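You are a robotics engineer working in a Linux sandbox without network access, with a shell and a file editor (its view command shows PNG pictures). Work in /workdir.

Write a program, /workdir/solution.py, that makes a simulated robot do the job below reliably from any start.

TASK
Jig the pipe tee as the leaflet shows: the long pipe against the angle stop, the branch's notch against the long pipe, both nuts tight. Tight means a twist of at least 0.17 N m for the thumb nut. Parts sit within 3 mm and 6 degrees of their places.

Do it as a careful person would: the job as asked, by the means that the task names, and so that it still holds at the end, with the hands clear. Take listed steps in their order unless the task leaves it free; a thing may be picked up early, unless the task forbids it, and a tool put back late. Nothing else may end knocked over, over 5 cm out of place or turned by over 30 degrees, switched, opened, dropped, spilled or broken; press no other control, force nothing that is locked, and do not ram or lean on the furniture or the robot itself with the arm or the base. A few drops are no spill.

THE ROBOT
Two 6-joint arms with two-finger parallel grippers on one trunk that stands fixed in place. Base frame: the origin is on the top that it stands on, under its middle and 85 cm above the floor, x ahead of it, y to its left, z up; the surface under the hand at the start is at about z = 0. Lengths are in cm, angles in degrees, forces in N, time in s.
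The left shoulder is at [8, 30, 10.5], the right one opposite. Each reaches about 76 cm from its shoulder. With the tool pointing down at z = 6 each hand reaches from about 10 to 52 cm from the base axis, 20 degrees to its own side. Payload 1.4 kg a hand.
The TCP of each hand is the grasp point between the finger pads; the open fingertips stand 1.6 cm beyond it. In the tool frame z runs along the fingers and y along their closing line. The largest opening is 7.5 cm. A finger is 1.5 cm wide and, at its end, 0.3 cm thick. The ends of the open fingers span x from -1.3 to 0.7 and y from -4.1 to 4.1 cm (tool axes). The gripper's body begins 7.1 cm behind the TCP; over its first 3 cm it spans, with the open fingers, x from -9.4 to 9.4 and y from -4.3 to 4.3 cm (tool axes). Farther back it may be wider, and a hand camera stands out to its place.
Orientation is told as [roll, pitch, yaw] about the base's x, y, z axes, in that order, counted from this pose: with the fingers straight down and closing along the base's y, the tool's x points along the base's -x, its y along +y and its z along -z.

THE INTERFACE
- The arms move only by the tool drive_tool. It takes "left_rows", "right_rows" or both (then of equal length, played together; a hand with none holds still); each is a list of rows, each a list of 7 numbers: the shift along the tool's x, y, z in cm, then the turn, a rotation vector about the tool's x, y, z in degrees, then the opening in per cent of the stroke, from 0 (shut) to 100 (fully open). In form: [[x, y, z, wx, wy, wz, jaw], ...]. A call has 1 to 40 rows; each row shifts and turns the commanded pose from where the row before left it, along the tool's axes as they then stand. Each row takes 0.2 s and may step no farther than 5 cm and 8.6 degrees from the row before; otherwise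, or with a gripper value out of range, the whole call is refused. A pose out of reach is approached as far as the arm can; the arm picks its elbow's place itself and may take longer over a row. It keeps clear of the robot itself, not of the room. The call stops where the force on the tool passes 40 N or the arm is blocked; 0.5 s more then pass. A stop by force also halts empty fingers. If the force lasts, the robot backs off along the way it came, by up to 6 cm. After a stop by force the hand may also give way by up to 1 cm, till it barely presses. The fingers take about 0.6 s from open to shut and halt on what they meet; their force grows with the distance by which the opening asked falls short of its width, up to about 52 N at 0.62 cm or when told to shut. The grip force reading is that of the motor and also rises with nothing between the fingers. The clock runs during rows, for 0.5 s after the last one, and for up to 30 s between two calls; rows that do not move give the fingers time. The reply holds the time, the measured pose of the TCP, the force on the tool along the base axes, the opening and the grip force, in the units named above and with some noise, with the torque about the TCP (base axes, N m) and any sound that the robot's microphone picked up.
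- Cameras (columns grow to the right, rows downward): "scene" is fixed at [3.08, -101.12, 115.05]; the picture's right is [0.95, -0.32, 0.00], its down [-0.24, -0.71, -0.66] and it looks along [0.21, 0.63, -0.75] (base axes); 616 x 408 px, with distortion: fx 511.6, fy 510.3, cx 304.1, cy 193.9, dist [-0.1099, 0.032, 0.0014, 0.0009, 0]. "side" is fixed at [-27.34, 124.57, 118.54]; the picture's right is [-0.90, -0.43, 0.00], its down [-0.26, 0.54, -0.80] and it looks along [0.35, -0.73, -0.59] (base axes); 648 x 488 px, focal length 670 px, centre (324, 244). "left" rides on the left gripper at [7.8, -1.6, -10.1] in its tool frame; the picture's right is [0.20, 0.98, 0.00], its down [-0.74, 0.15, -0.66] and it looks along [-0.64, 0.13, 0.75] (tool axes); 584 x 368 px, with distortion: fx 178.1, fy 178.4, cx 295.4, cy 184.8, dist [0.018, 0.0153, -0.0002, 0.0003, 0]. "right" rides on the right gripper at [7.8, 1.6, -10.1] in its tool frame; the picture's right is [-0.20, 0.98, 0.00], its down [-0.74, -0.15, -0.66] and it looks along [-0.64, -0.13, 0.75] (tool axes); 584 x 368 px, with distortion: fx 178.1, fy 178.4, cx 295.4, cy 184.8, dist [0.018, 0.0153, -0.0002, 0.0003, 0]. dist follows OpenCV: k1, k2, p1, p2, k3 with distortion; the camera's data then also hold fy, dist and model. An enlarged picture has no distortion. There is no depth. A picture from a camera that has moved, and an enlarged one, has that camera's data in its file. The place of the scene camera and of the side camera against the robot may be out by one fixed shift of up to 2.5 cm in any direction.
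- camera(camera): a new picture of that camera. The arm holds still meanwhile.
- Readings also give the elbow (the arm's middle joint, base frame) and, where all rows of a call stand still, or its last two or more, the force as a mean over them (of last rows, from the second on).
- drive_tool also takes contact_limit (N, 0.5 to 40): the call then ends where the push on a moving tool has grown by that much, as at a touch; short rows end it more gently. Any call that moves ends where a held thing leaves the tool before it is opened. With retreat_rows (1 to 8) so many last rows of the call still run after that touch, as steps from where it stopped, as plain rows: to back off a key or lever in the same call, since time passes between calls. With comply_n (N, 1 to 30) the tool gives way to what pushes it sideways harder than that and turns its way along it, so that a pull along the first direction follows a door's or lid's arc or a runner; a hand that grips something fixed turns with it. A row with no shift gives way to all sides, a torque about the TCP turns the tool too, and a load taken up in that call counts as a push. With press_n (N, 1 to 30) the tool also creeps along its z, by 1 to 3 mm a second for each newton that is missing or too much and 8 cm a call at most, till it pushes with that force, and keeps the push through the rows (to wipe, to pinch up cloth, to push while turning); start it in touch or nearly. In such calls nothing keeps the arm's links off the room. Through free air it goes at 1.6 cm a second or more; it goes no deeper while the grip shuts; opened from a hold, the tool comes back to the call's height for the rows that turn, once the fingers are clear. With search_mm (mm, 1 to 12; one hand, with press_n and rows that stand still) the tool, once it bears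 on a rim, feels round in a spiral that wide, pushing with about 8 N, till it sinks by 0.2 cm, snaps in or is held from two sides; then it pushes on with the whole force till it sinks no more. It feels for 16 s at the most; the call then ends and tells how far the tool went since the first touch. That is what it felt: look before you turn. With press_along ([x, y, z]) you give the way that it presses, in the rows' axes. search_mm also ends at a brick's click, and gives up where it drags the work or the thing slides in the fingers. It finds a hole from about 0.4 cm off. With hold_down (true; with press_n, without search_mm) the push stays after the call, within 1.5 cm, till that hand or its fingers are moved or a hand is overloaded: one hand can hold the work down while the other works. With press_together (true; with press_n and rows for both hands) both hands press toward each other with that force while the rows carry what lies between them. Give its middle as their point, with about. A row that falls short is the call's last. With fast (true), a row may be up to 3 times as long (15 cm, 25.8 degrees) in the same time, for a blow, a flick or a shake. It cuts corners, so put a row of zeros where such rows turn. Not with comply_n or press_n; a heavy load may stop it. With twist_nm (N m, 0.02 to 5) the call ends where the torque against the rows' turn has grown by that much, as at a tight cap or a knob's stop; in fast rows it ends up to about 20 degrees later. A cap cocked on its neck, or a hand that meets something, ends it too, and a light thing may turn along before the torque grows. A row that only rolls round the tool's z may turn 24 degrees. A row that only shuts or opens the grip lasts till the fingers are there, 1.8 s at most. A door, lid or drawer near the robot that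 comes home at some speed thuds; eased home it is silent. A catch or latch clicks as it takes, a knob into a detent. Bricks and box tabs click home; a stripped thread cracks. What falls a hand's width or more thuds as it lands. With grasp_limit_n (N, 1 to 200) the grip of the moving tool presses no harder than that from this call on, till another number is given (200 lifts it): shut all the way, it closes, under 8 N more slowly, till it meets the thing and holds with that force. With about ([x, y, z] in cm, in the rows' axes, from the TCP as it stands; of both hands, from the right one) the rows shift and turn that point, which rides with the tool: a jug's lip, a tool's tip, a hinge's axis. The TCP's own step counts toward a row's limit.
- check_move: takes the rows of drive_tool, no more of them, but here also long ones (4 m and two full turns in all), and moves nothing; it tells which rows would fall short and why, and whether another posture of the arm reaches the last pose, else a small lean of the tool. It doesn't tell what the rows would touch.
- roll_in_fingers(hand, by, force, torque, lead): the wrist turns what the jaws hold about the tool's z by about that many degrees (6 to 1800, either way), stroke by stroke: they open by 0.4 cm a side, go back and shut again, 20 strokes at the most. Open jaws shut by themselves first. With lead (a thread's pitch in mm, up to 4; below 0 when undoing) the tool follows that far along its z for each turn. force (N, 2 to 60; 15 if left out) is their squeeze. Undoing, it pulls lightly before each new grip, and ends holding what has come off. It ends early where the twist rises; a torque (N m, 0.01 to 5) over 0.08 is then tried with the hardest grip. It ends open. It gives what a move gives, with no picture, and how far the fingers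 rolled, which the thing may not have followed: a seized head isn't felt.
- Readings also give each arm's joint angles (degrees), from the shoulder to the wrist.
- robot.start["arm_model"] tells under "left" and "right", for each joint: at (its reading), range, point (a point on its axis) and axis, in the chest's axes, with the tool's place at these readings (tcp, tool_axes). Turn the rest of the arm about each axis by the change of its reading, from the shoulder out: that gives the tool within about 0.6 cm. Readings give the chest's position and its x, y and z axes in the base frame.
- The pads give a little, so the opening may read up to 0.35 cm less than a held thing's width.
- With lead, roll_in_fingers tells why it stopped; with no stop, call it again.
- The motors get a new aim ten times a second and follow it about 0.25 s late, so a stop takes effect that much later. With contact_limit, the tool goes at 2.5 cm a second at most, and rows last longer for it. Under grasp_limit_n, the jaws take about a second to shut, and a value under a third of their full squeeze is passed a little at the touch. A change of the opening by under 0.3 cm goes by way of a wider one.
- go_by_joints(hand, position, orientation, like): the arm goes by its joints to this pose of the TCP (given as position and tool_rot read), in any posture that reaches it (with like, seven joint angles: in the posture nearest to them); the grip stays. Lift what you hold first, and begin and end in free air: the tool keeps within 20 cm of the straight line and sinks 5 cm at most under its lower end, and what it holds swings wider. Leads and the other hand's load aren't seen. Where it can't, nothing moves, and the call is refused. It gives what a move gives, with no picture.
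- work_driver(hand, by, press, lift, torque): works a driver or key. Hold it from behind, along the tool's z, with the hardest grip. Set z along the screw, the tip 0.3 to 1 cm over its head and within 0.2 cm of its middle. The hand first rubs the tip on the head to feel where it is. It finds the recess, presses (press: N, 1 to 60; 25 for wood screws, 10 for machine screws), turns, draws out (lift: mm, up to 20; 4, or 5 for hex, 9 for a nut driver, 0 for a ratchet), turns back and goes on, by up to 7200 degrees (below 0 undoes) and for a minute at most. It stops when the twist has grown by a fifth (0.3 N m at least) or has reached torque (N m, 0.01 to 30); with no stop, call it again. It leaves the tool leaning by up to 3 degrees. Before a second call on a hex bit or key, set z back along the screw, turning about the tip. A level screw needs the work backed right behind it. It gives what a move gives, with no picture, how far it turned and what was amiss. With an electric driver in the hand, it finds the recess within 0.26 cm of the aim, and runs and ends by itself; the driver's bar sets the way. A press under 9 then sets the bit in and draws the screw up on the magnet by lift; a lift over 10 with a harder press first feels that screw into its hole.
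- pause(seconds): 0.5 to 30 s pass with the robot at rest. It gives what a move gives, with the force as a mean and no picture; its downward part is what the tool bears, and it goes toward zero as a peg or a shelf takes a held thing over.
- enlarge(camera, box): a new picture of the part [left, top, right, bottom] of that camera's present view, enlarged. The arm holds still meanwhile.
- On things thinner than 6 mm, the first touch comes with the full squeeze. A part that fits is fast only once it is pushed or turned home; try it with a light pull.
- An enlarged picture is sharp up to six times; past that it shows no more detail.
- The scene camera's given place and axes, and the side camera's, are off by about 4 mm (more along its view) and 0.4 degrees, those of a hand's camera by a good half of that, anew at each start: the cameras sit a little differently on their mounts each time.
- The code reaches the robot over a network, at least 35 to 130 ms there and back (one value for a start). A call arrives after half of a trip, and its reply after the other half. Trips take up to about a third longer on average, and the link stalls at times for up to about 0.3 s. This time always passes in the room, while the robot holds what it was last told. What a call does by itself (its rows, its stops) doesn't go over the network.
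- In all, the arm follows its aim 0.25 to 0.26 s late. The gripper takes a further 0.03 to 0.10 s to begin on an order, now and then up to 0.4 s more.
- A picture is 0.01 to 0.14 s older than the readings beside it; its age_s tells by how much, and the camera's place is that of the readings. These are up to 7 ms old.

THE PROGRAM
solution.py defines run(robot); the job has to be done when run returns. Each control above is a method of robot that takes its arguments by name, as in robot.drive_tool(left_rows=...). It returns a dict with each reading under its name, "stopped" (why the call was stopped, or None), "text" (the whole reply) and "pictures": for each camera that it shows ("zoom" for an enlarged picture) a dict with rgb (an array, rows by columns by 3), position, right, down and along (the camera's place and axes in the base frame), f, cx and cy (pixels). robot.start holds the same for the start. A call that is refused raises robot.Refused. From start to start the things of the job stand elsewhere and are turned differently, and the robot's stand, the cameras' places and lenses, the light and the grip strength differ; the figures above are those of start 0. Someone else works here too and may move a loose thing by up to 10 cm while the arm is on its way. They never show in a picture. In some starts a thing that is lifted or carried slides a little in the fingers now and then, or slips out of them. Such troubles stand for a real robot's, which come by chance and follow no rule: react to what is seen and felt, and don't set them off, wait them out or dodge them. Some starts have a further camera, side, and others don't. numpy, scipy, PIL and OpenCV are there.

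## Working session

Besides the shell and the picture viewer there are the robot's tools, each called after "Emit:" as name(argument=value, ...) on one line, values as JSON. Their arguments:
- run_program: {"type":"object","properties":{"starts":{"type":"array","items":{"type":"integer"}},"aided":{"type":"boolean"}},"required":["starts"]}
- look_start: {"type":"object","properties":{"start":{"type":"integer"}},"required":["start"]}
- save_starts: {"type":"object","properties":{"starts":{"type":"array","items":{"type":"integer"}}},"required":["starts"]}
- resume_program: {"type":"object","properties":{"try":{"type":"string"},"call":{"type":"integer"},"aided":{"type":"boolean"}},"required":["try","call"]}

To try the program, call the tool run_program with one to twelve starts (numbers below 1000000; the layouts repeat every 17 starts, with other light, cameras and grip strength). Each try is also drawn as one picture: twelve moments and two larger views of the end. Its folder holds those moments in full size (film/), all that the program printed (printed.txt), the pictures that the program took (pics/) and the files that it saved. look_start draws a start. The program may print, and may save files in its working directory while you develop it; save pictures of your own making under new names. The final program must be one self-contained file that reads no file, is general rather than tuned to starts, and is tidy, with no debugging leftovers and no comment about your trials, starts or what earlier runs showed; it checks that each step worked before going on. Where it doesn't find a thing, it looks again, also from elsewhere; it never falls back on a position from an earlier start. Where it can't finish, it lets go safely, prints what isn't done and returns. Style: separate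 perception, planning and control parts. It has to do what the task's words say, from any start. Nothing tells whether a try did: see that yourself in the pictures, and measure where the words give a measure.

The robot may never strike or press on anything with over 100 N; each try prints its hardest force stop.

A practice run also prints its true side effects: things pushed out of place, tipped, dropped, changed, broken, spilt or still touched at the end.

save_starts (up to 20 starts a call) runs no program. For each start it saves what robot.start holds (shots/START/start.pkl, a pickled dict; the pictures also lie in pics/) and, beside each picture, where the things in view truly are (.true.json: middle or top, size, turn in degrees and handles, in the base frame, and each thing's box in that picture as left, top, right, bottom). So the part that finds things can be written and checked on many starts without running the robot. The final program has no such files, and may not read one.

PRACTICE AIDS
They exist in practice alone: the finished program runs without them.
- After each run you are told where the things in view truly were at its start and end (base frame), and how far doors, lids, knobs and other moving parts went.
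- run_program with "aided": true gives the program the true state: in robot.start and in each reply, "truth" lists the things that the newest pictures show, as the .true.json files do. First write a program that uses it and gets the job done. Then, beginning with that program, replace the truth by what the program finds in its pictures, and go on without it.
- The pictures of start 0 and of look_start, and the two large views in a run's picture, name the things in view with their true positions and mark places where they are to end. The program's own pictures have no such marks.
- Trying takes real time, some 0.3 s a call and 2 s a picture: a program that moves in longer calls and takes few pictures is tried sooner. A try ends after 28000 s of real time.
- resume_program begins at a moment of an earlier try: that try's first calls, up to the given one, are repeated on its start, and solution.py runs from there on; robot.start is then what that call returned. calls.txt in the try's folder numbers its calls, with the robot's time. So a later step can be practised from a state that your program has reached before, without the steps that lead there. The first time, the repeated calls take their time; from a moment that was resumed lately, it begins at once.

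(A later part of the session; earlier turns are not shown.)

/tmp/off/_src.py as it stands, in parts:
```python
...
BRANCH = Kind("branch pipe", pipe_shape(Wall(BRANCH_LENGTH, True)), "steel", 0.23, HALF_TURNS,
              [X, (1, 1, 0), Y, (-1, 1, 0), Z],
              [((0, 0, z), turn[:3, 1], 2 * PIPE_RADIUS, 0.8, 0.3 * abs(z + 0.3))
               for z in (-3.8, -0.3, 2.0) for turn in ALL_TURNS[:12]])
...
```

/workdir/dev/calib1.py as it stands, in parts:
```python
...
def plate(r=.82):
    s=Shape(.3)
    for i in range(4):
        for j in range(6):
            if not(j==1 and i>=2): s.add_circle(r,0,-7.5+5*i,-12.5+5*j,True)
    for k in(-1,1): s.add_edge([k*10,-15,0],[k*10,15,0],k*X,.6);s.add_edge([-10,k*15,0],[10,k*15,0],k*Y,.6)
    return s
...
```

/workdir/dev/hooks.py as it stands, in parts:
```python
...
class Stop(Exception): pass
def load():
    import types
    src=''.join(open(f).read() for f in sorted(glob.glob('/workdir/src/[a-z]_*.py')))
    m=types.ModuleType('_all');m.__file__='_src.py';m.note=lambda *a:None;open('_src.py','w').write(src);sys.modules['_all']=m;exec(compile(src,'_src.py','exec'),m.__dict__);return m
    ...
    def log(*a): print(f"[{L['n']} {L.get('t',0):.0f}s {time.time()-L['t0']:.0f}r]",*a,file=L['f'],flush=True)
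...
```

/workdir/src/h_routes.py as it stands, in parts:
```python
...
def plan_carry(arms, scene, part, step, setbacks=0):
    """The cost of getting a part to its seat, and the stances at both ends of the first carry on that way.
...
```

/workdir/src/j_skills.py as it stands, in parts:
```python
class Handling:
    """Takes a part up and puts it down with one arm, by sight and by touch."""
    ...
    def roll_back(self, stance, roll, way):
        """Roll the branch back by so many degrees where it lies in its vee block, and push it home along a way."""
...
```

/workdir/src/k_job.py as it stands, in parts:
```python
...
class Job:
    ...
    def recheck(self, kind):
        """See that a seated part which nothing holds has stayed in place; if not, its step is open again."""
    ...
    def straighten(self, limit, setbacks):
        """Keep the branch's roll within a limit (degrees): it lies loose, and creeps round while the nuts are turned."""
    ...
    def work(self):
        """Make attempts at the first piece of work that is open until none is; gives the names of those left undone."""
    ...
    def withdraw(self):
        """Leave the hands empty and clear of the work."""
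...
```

```bash
cd /workdir; cat src/c_parts.py
```

```text
PITCH = 5.0           # of the plate's holes
PLATE_HEIGHT = 3.0    # of its top above the table
STUD_HEIGHT = 7.6     # above the plate
THREAD_HEIGHT = 7.0   # where a nut comes to rest on a stud before it is turned
LEAD = 0.125          # of the thread
STUDS = ((2.5, -7.5), (7.5, -7.5))
HOLES = [at for at in itertools.product(PITCH * (np.arange(4) - 1.5), PITCH * (np.arange(6) - 2.5)) if at not in STUDS]
PEG_LENGTH, SHANK_LENGTH = 1.2, 2.6
PIPE_RADIUS, BORE_RADIUS = 1.685, 1.4
PIPE_HEIGHT = 1.2 + PIPE_RADIUS * np.sqrt(2)  # of a pipe's axis above the foot of its vee block
LONG_LENGTH, BRANCH_LENGTH = 24.5, 11.8
TONGUE_GAP = np.sqrt(PIPE_RADIUS ** 2 - BORE_RADIUS ** 2)  # from the tips of the notch to the axis of the long pipe
CLAMP_HEIGHT = PIPE_HEIGHT + PIPE_RADIUS + 1.05  # of the clamp's top above the plate


def plate_shape():
    """The fixture plate, from the middle of its top; the studs stand towards +x and -y."""
    shape = Shape(0.3)
    shape.chamfer = 0.08
    for x, y in HOLES:
        shape.add_circle(0.81, -shape.chamfer, x, y, dark_inside=True)
    for side in (-1, 1):
        shape.add_edge([side * 10, -15, 0], [side * 10, 15, 0], side * X, 0.5)
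        shape.add_edge([-10, side * 15, 0], [10, side * 15, 0], side * Y, 0.5)
    for x, y in STUDS:
        shape.add_solid(drum(0.45, 0, STUD_HEIGHT, x, y), painted=False)
    return shape


def plate_marks_shape():
    """What tells one end of the plate from the other: the studs, and the holes opposite them."""
    shape = Shape(0.3)
    for x, y in STUDS:
        shape.add_rod(0.4, 0, STUD_HEIGHT, x, y, painted=False)
        shape.add_circle(0.81, 0, -x, -y, dark_inside=True)
    return shape


def board_shape():
    """A wooden board, from the middle of its top."""
    shape = Shape(0.6)
    outline = [(-10, 0), (10, 0), (10, -1.5), (-10, -1.5)]
    shape.add_prism(outline, [outline], 13, Y)
    top = shape.points[:, 2] > -0.01
    shape.points, shape.tangents, shape.outward = shape.points[top], shape.tangents[top], shape.outward[top]
    return shape


def vee_shape():
    """A vee block, from the middle of its underside, long along x."""
    shape = Shape()
    half = [(3.64, 0), (3.64, 2.97), (1.8, 2.97), (0, 1.19)]
    other = [(-u, z) for u, z in half]
    shape.add_prism(half + other[-2::-1], [half + [(0, 0)], other + [(0, 0)]], 1.385, Y)
    for x in (-2.5, 2.5):
        shape.add_solid(drum(0.78, -PEG_LENGTH, 0, x), painted=False)
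    return shape


def stop_shape():
    """The angle stop, from the underside between its holes, long along x, its wall towards -y."""
    shape = Shape()
    foot = [(1.66, 0), (1.66, 1.18), (-2.45, 1.18), (-2.45, 0)]
    wall = [(-1.71, 0), (-1.71, 4.6), (-2.45, 4.6), (-2.45, 0)]
    shape.add_prism(foot[:2] + [(-1.71, 1.18)] + wall[1:], [foot, wall], 3.64, X)
    for x in (-2.5, 2.5):
        shape.add_circle(0.8, 1.18, x)
    return shape


def pin_shape():
    """A locking pin, from its tip."""
    shape = Shape(0.12)
    shape.add_rod(0.97, 2.95, 5.45)
    shape.add_solid(Solid(np.r_[ring(0.97, 5.45), ring(0.8, 5.6)]))
    shape.add_rod(1.1, SHANK_LENGTH, 2.95, painted=False)
    shape.add_rod(0.795, 0.0, SHANK_LENGTH, painted=False)
    for radius, z in ((0.8, 5.6), (0.97, 2.95), (1.1, 2.95), (1.1, SHANK_LENGTH), (0.795, 0.1)):
        shape.add_circle(radius, z)
    return shape


def nut_shape():
    """A thumb nut, from the underside of its collar."""
    shape = Shape(0.12)
    shape.add_rod(1.25, 0.48, 1.52)
    shape.add_solid(Solid(np.r_[ring(1.25, 1.52), ring(1.18, 1.6)]))
    shape.add_rod(0.78, 0.0, 0.48)
    for radius, z in ((1.18, 1.6), (0.45, 1.6), (1.25, 1.52), (1.24, 0.48), (0.78, 0.0), (0.45, 0.0)):
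        shape.add_circle(radius, z)
    return shape


def clamp_shape():
    """The bridge clamp, from the middle of its top, long along x, with two teeth below."""
    shape = Shape()
    bar = [(-3.7, 0), (3.7, 0), (3.7, -1), (-3.7, -1)]
    shape.add_prism(bar, [bar], 1.1, Y)
    for side in (-1, 1):
        tooth = [(side * 0.73, -1), (side * 1.92, -2.12), (side * 1.97, -1)]
        shape.add_prism(tooth, [tooth], 1.1, Y)
        shape.add_circle(0.47, 0, side * 2.5)
    return shape


class Wall:
    """The wall of a pipe, from its middle, along z. A notch is at +z, with its two tongues towards +x and -x."""

    def __init__(self, length, notched):
        self.end, self.notched = length / 2, notched

    def top(self, points):
        """Where the wall ends on the side of each point."""
        across = BORE_RADIUS * unit(points[..., :2])[..., 0]
        return self.end - self.notched * (np.sqrt(PIPE_RADIUS ** 2 - across ** 2) - TONGUE_GAP)

    def blocks(self, eye, points, margin=-0.03):
        sight = eye - points
        run = np.maximum(norm(sight[:, :2]) ** 2, 1e-9)
        middle = -np.sum(points[:, :2] * sight[:, :2], 1) / run
        blocked = np.zeros(len(points), bool)
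        for radius, side in itertools.product((BORE_RADIUS - margin, PIPE_RADIUS + margin), (-1, 1)):
            square = middle ** 2 + (radius ** 2 - norm(points[:, :2]) ** 2) / run
            share = middle + side * np.sqrt(np.maximum(square, 0))
            crossing = points + share[:, None] * sight
            within = (crossing[:, 2] > -self.end - margin) & (crossing[:, 2] < self.top(crossing) + margin)
            blocked |= (square > 0) & (share > 0) & within
        return blocked


def pipe_shape(wall):
    shape = Shape(0.4)
    shape.screens = [wall]
    shape.add_rod(PIPE_RADIUS, -wall.end, wall.top(Y))
    for radius in (BORE_RADIUS, PIPE_RADIUS):
        near, far = ring(radius, -wall.end, count=72), ring(radius, 0, count=72)
        far[:, 2] = wall.top(far)
        for rim in (near, far):
            shape.add_samples(rim, np.roll(rim, -1, 0) - np.roll(rim, 1, 0))
    if wall.notched:
        shape.add_solid(Solid(np.r_[far[::3], ring(PIPE_RADIUS, wall.end - PIPE_RADIUS, count=24)]))
    return shape


class Gripper:
    """The hand in the tool's frame: solids that hide things, and points that have to stay clear of things."""

    END = 1.6
    STROKE = 7.5
    # Cuts through a finger: z, x of its back as it is seen and as it bears on things, x of its front, thickness.
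    CUTS = np.array([(END, -0.5, -0.7, 0.6, 0.3), (-0.6, -2.0, -2.8, 0.75, 0.65), (-4.2, -5.2, -6.3, 1.3, 2.3),
                     (-6.0, -9.4, -9.4, 1.5, 2.7)])
    BODY = (box((-9.4, 2.0), (-4.4, 4.4), (-8.5, -6.0)), drum(3.3, -24.0, -8.5, -4.4))

    def __init__(self):
        rows = []  # x, y, z, the finger's side, and the clearance that the point needs
        for z in (1.6, 1.2, 0.7, 0.1, -0.6, -1.3, -2.0, -2.8, -3.6, -4.4, -5.2, -6.0):
            x0, x1, thickness = (np.interp(-z, -self.CUTS[:, 0], self.CUTS[:, i]) for i in (2, 3, 4))
            for x in np.linspace(x0, x1, int(np.clip((x1 - x0) / 0.6, 2, 7)) + 1):
                for y, side in itertools.product((0, thickness) if x in (x0, x1) else (thickness,), (-1, 1)):
                    rows.append((x, side * y, z, side, 0.4 * ramp(-z, 2.0, 6.0)))
        palm = lattice(np.linspace(-9.4, 2, 8), np.linspace(-4.4, 4.4, 7), [-6.8])
        camera = lattice((6.0, 7.7, 9.4), (-3, -1, 1, 3), (-8.7, -11.7))
        wrist = np.concatenate([ring(4.0, z, -4.4, count=8) for z in (-10, -14, -19, -24)])
        rows += [(*point, 0, 1.0) for point in np.r_[palm, camera, wrist]]
        self.shut, self.sides, self.allowance = (np.array(rows)[:, columns] for columns in (slice(3), 3, 4))

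    def points(self, opening):
        return self.shut + np.multiply.outer(np.multiply.outer(opening, self.sides / 2), Y)

    def solids(self, opening):
        solids = list(self.BODY)
        for side in (-1, 1):
            cuts = [lattice((x0, x1), side * (opening / 2 + np.array([0, thickness])), [z])
                    for z, x0, _, x1, thickness in self.CUTS]
            solids += [Solid(np.r_[a, b]) for a, b in zip(cuts, cuts[1:])]
        return solids


GRIPPER = Gripper()
PLATE, PLATE_MARKS, BOARD = plate_shape(), plate_marks_shape(), board_shape()


class Kind:
    """A type of part: how it looks, which turns leave it the same, how it can rest and how it can be held.

    A grip is (point between the pads, closing line, width, how far the fingertips reach past the point, cost).
    Lookalikes are turns that only a close look tells apart.
    """

    def __init__(self, name, shape, colour, mass, symmetries, ups, grips, lookalikes=(np.eye(4),)):
        self.name, self.shape, self.colour, self.mass = name, shape, colour, mass
        self.symmetries, self.grips, self.lookalikes = np.array(symmetries), grips, lookalikes
        self.is_pipe, self.is_round = colour == "steel", len(symmetries) > 2
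        self.convincing = 0.33 if self.is_pipe else 0.27  # the least merit of a fit that shows it where it is expected
        self.middle = (shape.corners.min(0) + shape.corners.max(0)) / 2
        self.rests = [frame(turn_between(up, Z), -(shape.corners @ unit(up)).min() * Z) for up in ups]

    def __repr__(self):
        return self.name

    def grasps(self):
        """Tool poses in the part's frame, each with its width and its cost."""
        found = []
        for (point, closing, width, depth, cost), side in itertools.product(self.grips, (-1, 1)):
            first = unit(np.cross(closing, Y if abs(closing[1]) < 1e-3 else X if abs(closing[2]) > 0.5 else Z))
            for along in rotations(closing, np.arange(0, 360, 7.5) * DEG) @ first:
                axes = np.c_[np.cross(side * closing, along), side * closing, along]
                tool = frame(axes, point + (depth - Gripper.END) * along)
                points = apply(tool, GRIPPER.points(width + 0.1))
                room = np.min([solid.distance(points) for solid in self.shape.solids], 0)
                if np.all(room > np.where(GRIPPER.sides, 0.0, 0.7)):
                    found.append((tool, width, cost))
        return tuple(np.array(column) for column in zip(*found))

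    def attitudes(self):
        """The turns in which it may lie, finely enough for a search."""
        step = 15 / 2 ** int(np.log2(max(norm(self.shape.corners - self.middle).max() / 2.8, 1)))
        found = np.zeros((0, 4, 4))
        for rest, yaw in itertools.product(self.rests, np.arange(0, 360, step)):
            turn = spin(Z, yaw) @ frame(rest[:3, :3])
            if not np.any(np.abs(found[:, None] - turn @ self.symmetries).max((2, 3)) < 0.01):
                found = np.r_[found, [turn]]
        return found

    def unlike(self, poses, other):
        """How far, at the most, its corners lie apart between each of the poses and the other."""
        corners = self.region(np.eye(4), 0.0)
        twins = apply(other @ self.symmetries, corners)
        return norm(apply(poses, corners)[..., None, :, :] - twins).max(-1).min(-1)

    def laid_flat(self, pose):
        """The pose, turned into the nearest way of resting on something level if that is close."""
        ups = np.concatenate([rest[2, :3] @ self.symmetries[:, :3, :3] for rest in self.rests]) @ pose[:3, :3].T
        up = ups[np.argmax(ups[:, 2])]
        if abs(up @ pose[:3, 2]) < 0.01 and self.is_pipe:
            up = unit(Z - pose[:3, 2] * pose[2, 2])
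        limit = min(5 * DEG, 0.5 / norm(self.shape.corners - self.middle).max())
        return swung(pose, apply(pose, self.middle), turn_between(up, Z)) if up[2] > np.cos(limit) else pose

    def region(self, pose, margin):
        """The corners of a box around a part."""
        return apply(pose, lattice(*zip(self.shape.corners.min(0) - margin, self.shape.corners.max(0) + margin)))

    def stiffness(self, pose, ends_in_view=True):
        """An information matrix that keeps a fit from the motions that the pictures do not show."""
        blind = self.is_pipe and not ends_in_view
        return prior_information((99, 99, 0.01 if blind else 99, 999, 999,
                                  0.01 if blind or self.is_round else 999), pose)

    def nearest(self, pose, other):
        """Of the poses that look the same as pose, the one nearest to the other."""
        twins = pose @ self.symmetries
        return twins[np.argmin(gap(twins, other)[1])]


HALF_TURNS, ALL_TURNS = spin(Z, [0, 180]), spin(Z, np.arange(0, 360, 15))
STOP = Kind("angle stop", stop_shape(), "orange", 0.15, [np.eye(4)], [Z, Y, X, -X, (0, -0.68, -0.73)],
            [((x, -2.1, 3.2), Y, 0.8, 0.9, 0.3 * abs(x)) for x in (-2.2, 0, 2.2)]
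            + [((x, 0.6, 0.6), Z, 1.2, 0.7, 0.3 * abs(x)) for x in (-2.2, 0, 2.2)]
            + [((x, -2.1, 2.9), Y, 0.8, 0.3, 2.0) for x in (-3.1, 3.1)]
            + [((x, -0.2, 0.6), Z, 1.2, 0.3, 2.0) for x in (-3.1, 3.1)])
PIN = Kind("locking pin", pin_shape(), "red", 0.05, ALL_TURNS, [Z, X, -Z],
           [((0, 0, 4.3), Y, 1.92, 0.9, 0.0), ((0, 0, 4.4), Y, 1.92, 0.5, 0.6)])
VEE = Kind("vee block", vee_shape(), "blue", 0.18, HALF_TURNS, [Z, Y, X, -Z],
           [((0, 0, 0.9), Y, 2.8, 0.35, 0.0), ((2.6, 0, 1.7), Y, 2.8, 0.8, 0.3), ((2.8, 0, 2.3), Y, 2.8, 0.5, 1.0),
            ((2.5, 0, 0.9), Z, 4.2, 0.6, 0.0), ((0, 0.9, 1.1), Z, 2.35, 0.2, 2.5)])
LONG_PIPE = Kind("long pipe", pipe_shape(Wall(LONG_LENGTH, False)), "steel", 0.5,
                 np.r_[ALL_TURNS, spin(X, 180) @ ALL_TURNS], [X],
                 [((0, 0, z), Y, 2 * PIPE_RADIUS, 0.8, 0.6 * z) for z in (0, 1.5)])
BRANCH = Kind("branch pipe", pipe_shape(Wall(BRANCH_LENGTH, True)), "steel", 0.23, HALF_TURNS,
              [X, (1, 1, 0), Y, (-1, 1, 0), Z],
              [((0, 0, z), turn[:3, 1], 2 * PIPE_RADIUS, 0.8, 0.3 * abs(z + 0.3))
               for z in (-3.8, -0.3, 2.0) for turn in ALL_TURNS[:12]],
              np.r_[ALL_TURNS[:12:2], spin(X, 180) @ ALL_TURNS[:12:2]])
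CLAMP = Kind("bridge clamp", clamp_shape(), "yellow", 0.06, HALF_TURNS, [Z, (0.42, 0, 0.91), -Z, Y, X],
             [((0, 0, -0.5), Y, 2.2, 0.25, 0.5), ((1.5, 0, -0.6), Y, 2.2, 0.5, 0.0), ((1.6, 0, -0.5), Y, 2.2, 0.2, 1.0),
              ((0, 0, -0.3), Y, 2.2, 0.12, 2.0), ((1.55, 0, -1.1), Y, 2.2, 0.3, 1.0),
              ((0, 0, -0.5), Z, 1.0, 0.5, 0.0), ((3.0, 0, -0.5), Z, 1.0, 0.5, 0.5)])
NUT = Kind("thumb nut", nut_shape(), "brass", 0.04, ALL_TURNS, [Z, -Z, X],
           [((0, 0, 1.05), Y, 2.48, 0.55, 0.0), ((0, 0, 0.65), Y, 2.48, 0.45, 1.0)])
KINDS = (STOP, VEE, PIN, CLAMP, NUT, LONG_PIPE, BRANCH)  # the plainest to see first


class Step:
    """One line of the leaflet: a kind of part, its seat in the plate's frame, the height above the seat at which it
    meets its holes or guides, and the way (if any) that it is then slid against its neighbour."""

    def __init__(self, name, kind, seat, entry, slide=np.zeros(3)):
        self.name, self.kind, self.seat, self.entry, self.slide = name, kind, seat, entry, slide

    def miss(self, plate, pose):
        """How far a pose is off the seat: the shift of its middle, and its turn about the part's axes in degrees."""
        seat = plate @ self.seat
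        twin = self.kind.nearest(pose, seat)
        offset = apply(twin, self.kind.middle) - apply(seat, self.kind.middle)
        return offset, difference(inverse(seat) @ twin, np.eye(4))[3:] / DEG

    def fits(self, plate, pose):
        """Whether a pose is the seat, as nearly as the cameras can tell. The branch may have yet to be straightened."""
        offset, turn = self.miss(plate, pose)
        if self.kind is NUT:  # it may have been run down already
            offset[2] -= np.clip(offset[2], CLAMP_HEIGHT - THREAD_HEIGHT, 0)
        aside, above = (0.3, 0.4) if self.kind.is_pipe else (0.25, 0.3)
        roll = np.inf if self.kind.is_round else 12 if self.kind is BRANCH else 5
        return norm(offset[:2]) < aside and abs(offset[2]) < above and norm(turn[:2]) < 5 and abs(turn[2]) < roll


STEPS = (
    Step("the angle stop", STOP, shift(5, 12.5), 0.0),
    Step("the first locking pin", PIN, shift(7.5, 12.5, 1.2 - SHANK_LENGTH), SHANK_LENGTH),
    Step("the second locking pin", PIN, shift(2.5, 12.5, 1.2 - SHANK_LENGTH), SHANK_LENGTH),
    Step("the vee block at the stop", VEE, shift(5, 7.5), PEG_LENGTH),
    Step("the vee block behind the studs", VEE, shift(5, -12.5), PEG_LENGTH),
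    Step("the branch's vee block", VEE, shift(-2.5, 0) @ spin(Z, 90), PEG_LENGTH),
    Step("the long pipe", LONG_PIPE, shift(5, 10 - LONG_LENGTH / 2, PIPE_HEIGHT) @ spin(X, -90), 5.2, 1.3 * Y),
    Step("the branch", BRANCH, shift(5 - TONGUE_GAP - BRANCH_LENGTH / 2, 0, PIPE_HEIGHT) @ spin(Y, 90), 0.5, 1.5 * X),
    Step("the bridge clamp", CLAMP, shift(5, -7.5, CLAMP_HEIGHT), STUD_HEIGHT + 2.12 - CLAMP_HEIGHT),
    *(Step(f"the {name} thumb nut", NUT, shift(*stud, THREAD_HEIGHT), STUD_HEIGHT - THREAD_HEIGHT)
      for name, stud in zip(("first", "second"), STUDS)),
)


class Part:
    def __init__(self, kind, pose):
        self.kind, self.pose = kind, pose
        self.step = None  # the step that it has been seated for

    @property
    def middle(self):
        return apply(self.pose, self.kind.middle)

    def solids(self):
        return [solid.at(self.pose) for solid in self.kind.shape.solids]


class Scene:
    """What is known to stand on the table."""

    def __init__(self, plate):
        self.plate = plate
        self.boards, self.parts = [], []
        self.furniture = []  # solids where a hand has met something outside the work area

    def slabs(self):
        """The plate and the boards as solids."""
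        return ([box((-10, 10), (-15, 15), (-PLATE_HEIGHT, 0)).at(self.plate)]
                + [box((-10, 10), (-13, 13), (-board[2, 3], 0)).at(board) for board in self.boards])

    def uprights(self, without=None):
        """The studs and the parts as solids."""
        return ([stud.at(self.plate) for stud in PLATE.solids]
                + [solid for part in self.parts if part is not without for solid in part.solids()])

    def over_plate(self, points, margin=0.0):
        return np.all(np.abs(apply(inverse(self.plate), points)[..., :2]) < np.add((10, 15), margin), -1)

    def move_plate(self, motion):
        """The plate has been pushed, and with it what stands on it."""
        for part in self.parts:
            if self.over_plate(part.middle):
                part.pose = motion @ part.pose
        self.plate = motion @ self.plate

    def settled(self, part):
        """A part's pose without the small errors that would have it float or sink, if it lies flat on something."""
        pose = part.kind.laid_flat(part.pose)
        feet = [min(apply(pose, solid.corners)[:, 2].min() for solid in solids)
                for solids in (part.kind.shape.solids, part.kind.shape.painted)]
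        error = min((foot - level for foot in feet for level in self.levels(part.middle, 3.0)), key=abs)
        return moved(pose, -error * Z) if -0.9 < error < 0.6 else pose

    def levels(self, point, reach):
        """The heights of the surfaces within reach of a point."""
        away = [(slab.distance(np.r_[point[:2], slab.high[2] - reach]), slab.high[2]) for slab in self.slabs()]
        table = [] if any(distance < -0.99 * reach for distance, _ in away) else [0.0]
        return table + [top for distance, top in away if distance < reach]
```

```bash
cd /workdir; cp dev/x.py dev/x_drops.py; cat > dev/x.py <<'E'
L['until']='checking the branch'
try: job.work()
except Exception as e: log('stopped',repr(e))
def truth(): log('TRUE',[(t['centre'],t['foot_top_z'],t['yaw']) for t in L['truth'] if 'branch' in t['name']])
truth()
for by in (5,-5):
    branch=job.recheck(BRANCH);step=branch.step
    stances=plan_carry(job.workers,job.scene,branch,step,0)[1]
    log('PERTURB',by,stances[0].arm.hand,stances[0].grasp[:3,3])
    Handling(stances[0].arm,job.scene,branch).roll_back(stances[0],-by,job.scene.plate[:3,0]);branch.step=step
    job.recheck(BRANCH);truth()
    log('STRAIGHT',job.straighten(2.5,0));truth()
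job.withdraw()
E
python - <<'E'
import sys;sys.path[:0]=['dev']
import os;os.chdir('/tmp')
sys.path[:0]=['/workdir/dev']
from hooks import *
S=load();print('ok',len(S.KINDS))
E
sed -n 300,325p src/j_skills.py
```

```text
ok 7
        arm, angles = self.arm, np.linspace(self.first, self.last, 20)
        middle = angles[np.argmax(arm.solve(self.tool(angles, 1.5))[1])]
        if self.span < 30:
            raise Trouble("no hand can turn the nut")
        arm.visit(self.scene, raised(arm, self.tool(middle, 1.6), 1.5))
        arm.open(self.OPENING)
        seen = self.measure()
        if seen < self.height - 0.4:
            self.nut.pose = moved(self.foot, max(seen, 0) * Z)
        arm.alight(arm.forward(raised(arm, self.tool(middle), 1.4)), Z, 0.1)
        if arm.feel(self.tool(middle), 7) > 0.3:
            raise Trouble("the fingers met something on their way around the nut")
        self.at = middle
        return self

    def __exit__(self, failure, *_):
        if not failure:
            self.arm.line(self.arm.forward(raised(self.arm, self.arm.tool, 2.5)), 0.6)

    def swing(self, goal, step, sink=0.0, **options):
        """Turn the hand to an angle, by so many degrees a row; tells whether that was stopped."""
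        angles = np.linspace(self.at, goal, int(np.ceil(abs(goal - self.at) / step)) + 2)[1:]
        stopped = self.arm.drive(moved(self.tool(angles), -np.outer(np.linspace(0, sink, len(angles)), Z)), **options)
        self.at = self.angle((self.at + goal) / 2)
        return bool(stopped)
```

Emit:
run_program(starts=[72,75], aided=true)

```text
start 72: the program ran to its end; ended at 713 s after 406 calls; force stops 0; side effects: none; picture: runs/029_start72/film.png
truly, at the start (base frame, cm): vee block middle [38.3, 27.8, 3.0], turned -99.0 degrees; vee block middle [30.9, 9.6, 2.1], turned 8.0 degrees; vee block middle [26.5, 29.7, 3.0], turned -99.0 degrees; angle stop middle [20.2, 30.7, 4.4], turned -99.0 degrees; locking pin middle [39.2, 10.3, 2.8], turned -164.0 degrees; locking pin middle [19.3, 0.6, 2.8], turned -29.0 degrees; long pipe middle [31.7, -38.3, 3.3], turned -93.0 degrees; notched branch pipe middle [37.1, -48.1, 3.3], turned -93.0 degrees; bridge clamp middle [18.0, -46.8, 1.8], turned -32.0 degrees; thumb nut middle [32.1, 22.0, 2.9], turned 156.0 degrees; thumb nut middle [18.2, 22.4, 2.9], turned 135.0 degrees; tooling board middle [29.2, 24.7, 1.1], turned -99.0 degrees; pipe board middle [31.4, -43.4, 1.2], turned -93.0 degrees; hollow metal block middle [59.2, -20.9, 5.6], turned -90.0 degrees; fixture plate middle [32.5, -9.0, 5.3], turned -90.0 degrees; steel base plate middle [59.4, -20.8, 0.4], turned -90.0 degrees
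truly, at the end (base frame, cm): vee block middle [37.5, -21.5, 3.9], turned 0.0 degrees; vee block middle [37.5, -1.5, 3.9], turned 0.0 degrees; vee block middle [30.0, -9.0, 3.9], turned 90.0 degrees; angle stop middle [37.5, 3.2, 5.3], turned 0.0 degrees; locking pin middle [35.0, 3.5, 4.4], turned -166.0 degrees; locking pin middle [40.0, 3.5, 4.4], turned 32.0 degrees; long pipe middle [37.5, -11.2, 6.6], turned 0.0 degrees; notched branch pipe middle [30.6, -9.0, 6.6], turned -90.0 degrees; bridge clamp middle [18.0, -46.8, 1.8], turned -32.0 degrees; thumb nut middle [32.1, 22.0, 2.9], turned 156.0 degrees; thumb nut middle [18.2, 22.4, 2.9], turned 135.0 degrees; emergency stop knob middle [9.0, 53.4, 8.2], slid to 0.0 (shut 0.0, open 0.7); axis far button middle [3.5, 61.2, 6.0], slid to -0.0 (shut 0.0, open 0.4); axis home button middle [3.5, 66.2, 6.0], slid to -0.0 (shut 0.0, open 0.4); pipe board middle [31.4, -43.4, 1.2], turned -93.0 degrees; steel test strip middle [28.0, -64.0, 0.3], turned -87.0 degrees
truly, parts that move: axis carriage slides from 0 (shut) to 1300 (open) mm: 0 at the start, 0 to 0 on the way, 0 at the end; emergency stop knob slides from 0 (shut) to 7 (open) mm: 0 at the start, 0 to 0 on the way, 0 at the end; axis far button slides from 0 (shut) to 4 (open) mm: -0 at the start, -0 to -0 on the way, -0 at the end; axis home button slides from 0 (shut) to 4 (open) mm: -0 at the start, -0 to -0 on the way, -0 at the end
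real 1113 cpu 118 MB 479

start 75: the program ran to its end; ended at 774 s after 447 calls; force stops 0; side effects: none; picture: runs/029_start75/film.png
truly, at the start (base frame, cm): vee block middle [35.6, 49.3, 3.0], turned -89.0 degrees; vee block middle [29.6, 49.1, 3.0], turned -89.0 degrees; vee block middle [23.6, 49.0, 3.0], turned -89.0 degrees; angle stop middle [17.2, 48.9, 4.4], turned -89.0 degrees; locking pin middle [39.7, 29.4, 2.8], turned 61.0 degrees; locking pin middle [18.0, 18.4, 2.8], turned -57.0 degrees; long pipe middle [32.8, -15.0, 3.3], turned -89.0 degrees; notched branch pipe middle [39.0, -24.3, 3.3], turned -89.0 degrees; bridge clamp middle [26.3, -32.5, 1.3], turned 75.0 degrees; thumb nut middle [23.8, 38.5, 2.9], turned -89.0 degrees; thumb nut middle [19.3, 39.0, 2.9], turned -172.0 degrees; pipe board middle [33.0, -20.1, 1.2], turned -89.0 degrees; tooling board middle [27.2, 44.6, 1.1], turned -89.0 degrees; gas nozzle middle [51.3, -42.8, 2.7], turned -30.0 degrees; emergency stop knob middle [9.0, 73.4, 8.2], slid to 0.0 (shut 0.0, open 0.7); steel test strip middle [28.0, -44.0, 0.3], turned -87.0 degrees
truly, at the end (base frame, cm): vee block middle [37.5, -1.5, 3.9], turned -180.0 degrees; vee block middle [37.5, 18.5, 3.9], turned -180.0 degrees; vee block middle [30.0, 11.0, 3.9], turned 90.0 degrees; angle stop middle [37.5, 23.2, 5.3], turned 0.0 degrees; locking pin middle [35.0, 23.5, 4.4], turned 57.0 degrees; locking pin middle [40.0, 23.5, 4.4], turned 150.0 degrees; long pipe middle [37.5, 8.5, 6.6], turned 0.0 degrees; notched branch pipe middle [30.7, 11.0, 6.6], turned -90.0 degrees; bridge clamp middle [26.3, -32.5, 1.3], turned 74.0 degrees; thumb nut middle [23.8, 38.5, 2.9], turned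 -89.0 degrees; thumb nut middle [19.3, 39.0, 2.9], turned -172.0 degrees; tooling board middle [27.2, 44.6, 1.1], turned -89.0 degrees; emergency stop knob middle [9.0, 73.4, 8.2], slid to 0.0 (shut 0.0, open 0.7); steel test strip middle [28.0, -44.0, 0.3], turned -87.0 degrees; steel test strip middle [27.5, -60.0, 0.3], turned -95.0 degrees; axis far button middle [3.5, 81.2, 6.0], slid to -0.0 (shut 0.0, open 0.4)
truly, parts that move: emergency stop knob slides from 0 (shut) to 7 (open) mm: 0 at the start, 0 to 0 on the way, 0 at the end; axis far button slides from 0 (shut) to 4 (open) mm: -0 at the start, -0 to -0 on the way, -0 at the end
real 1209 cpu 137 MB 383
```

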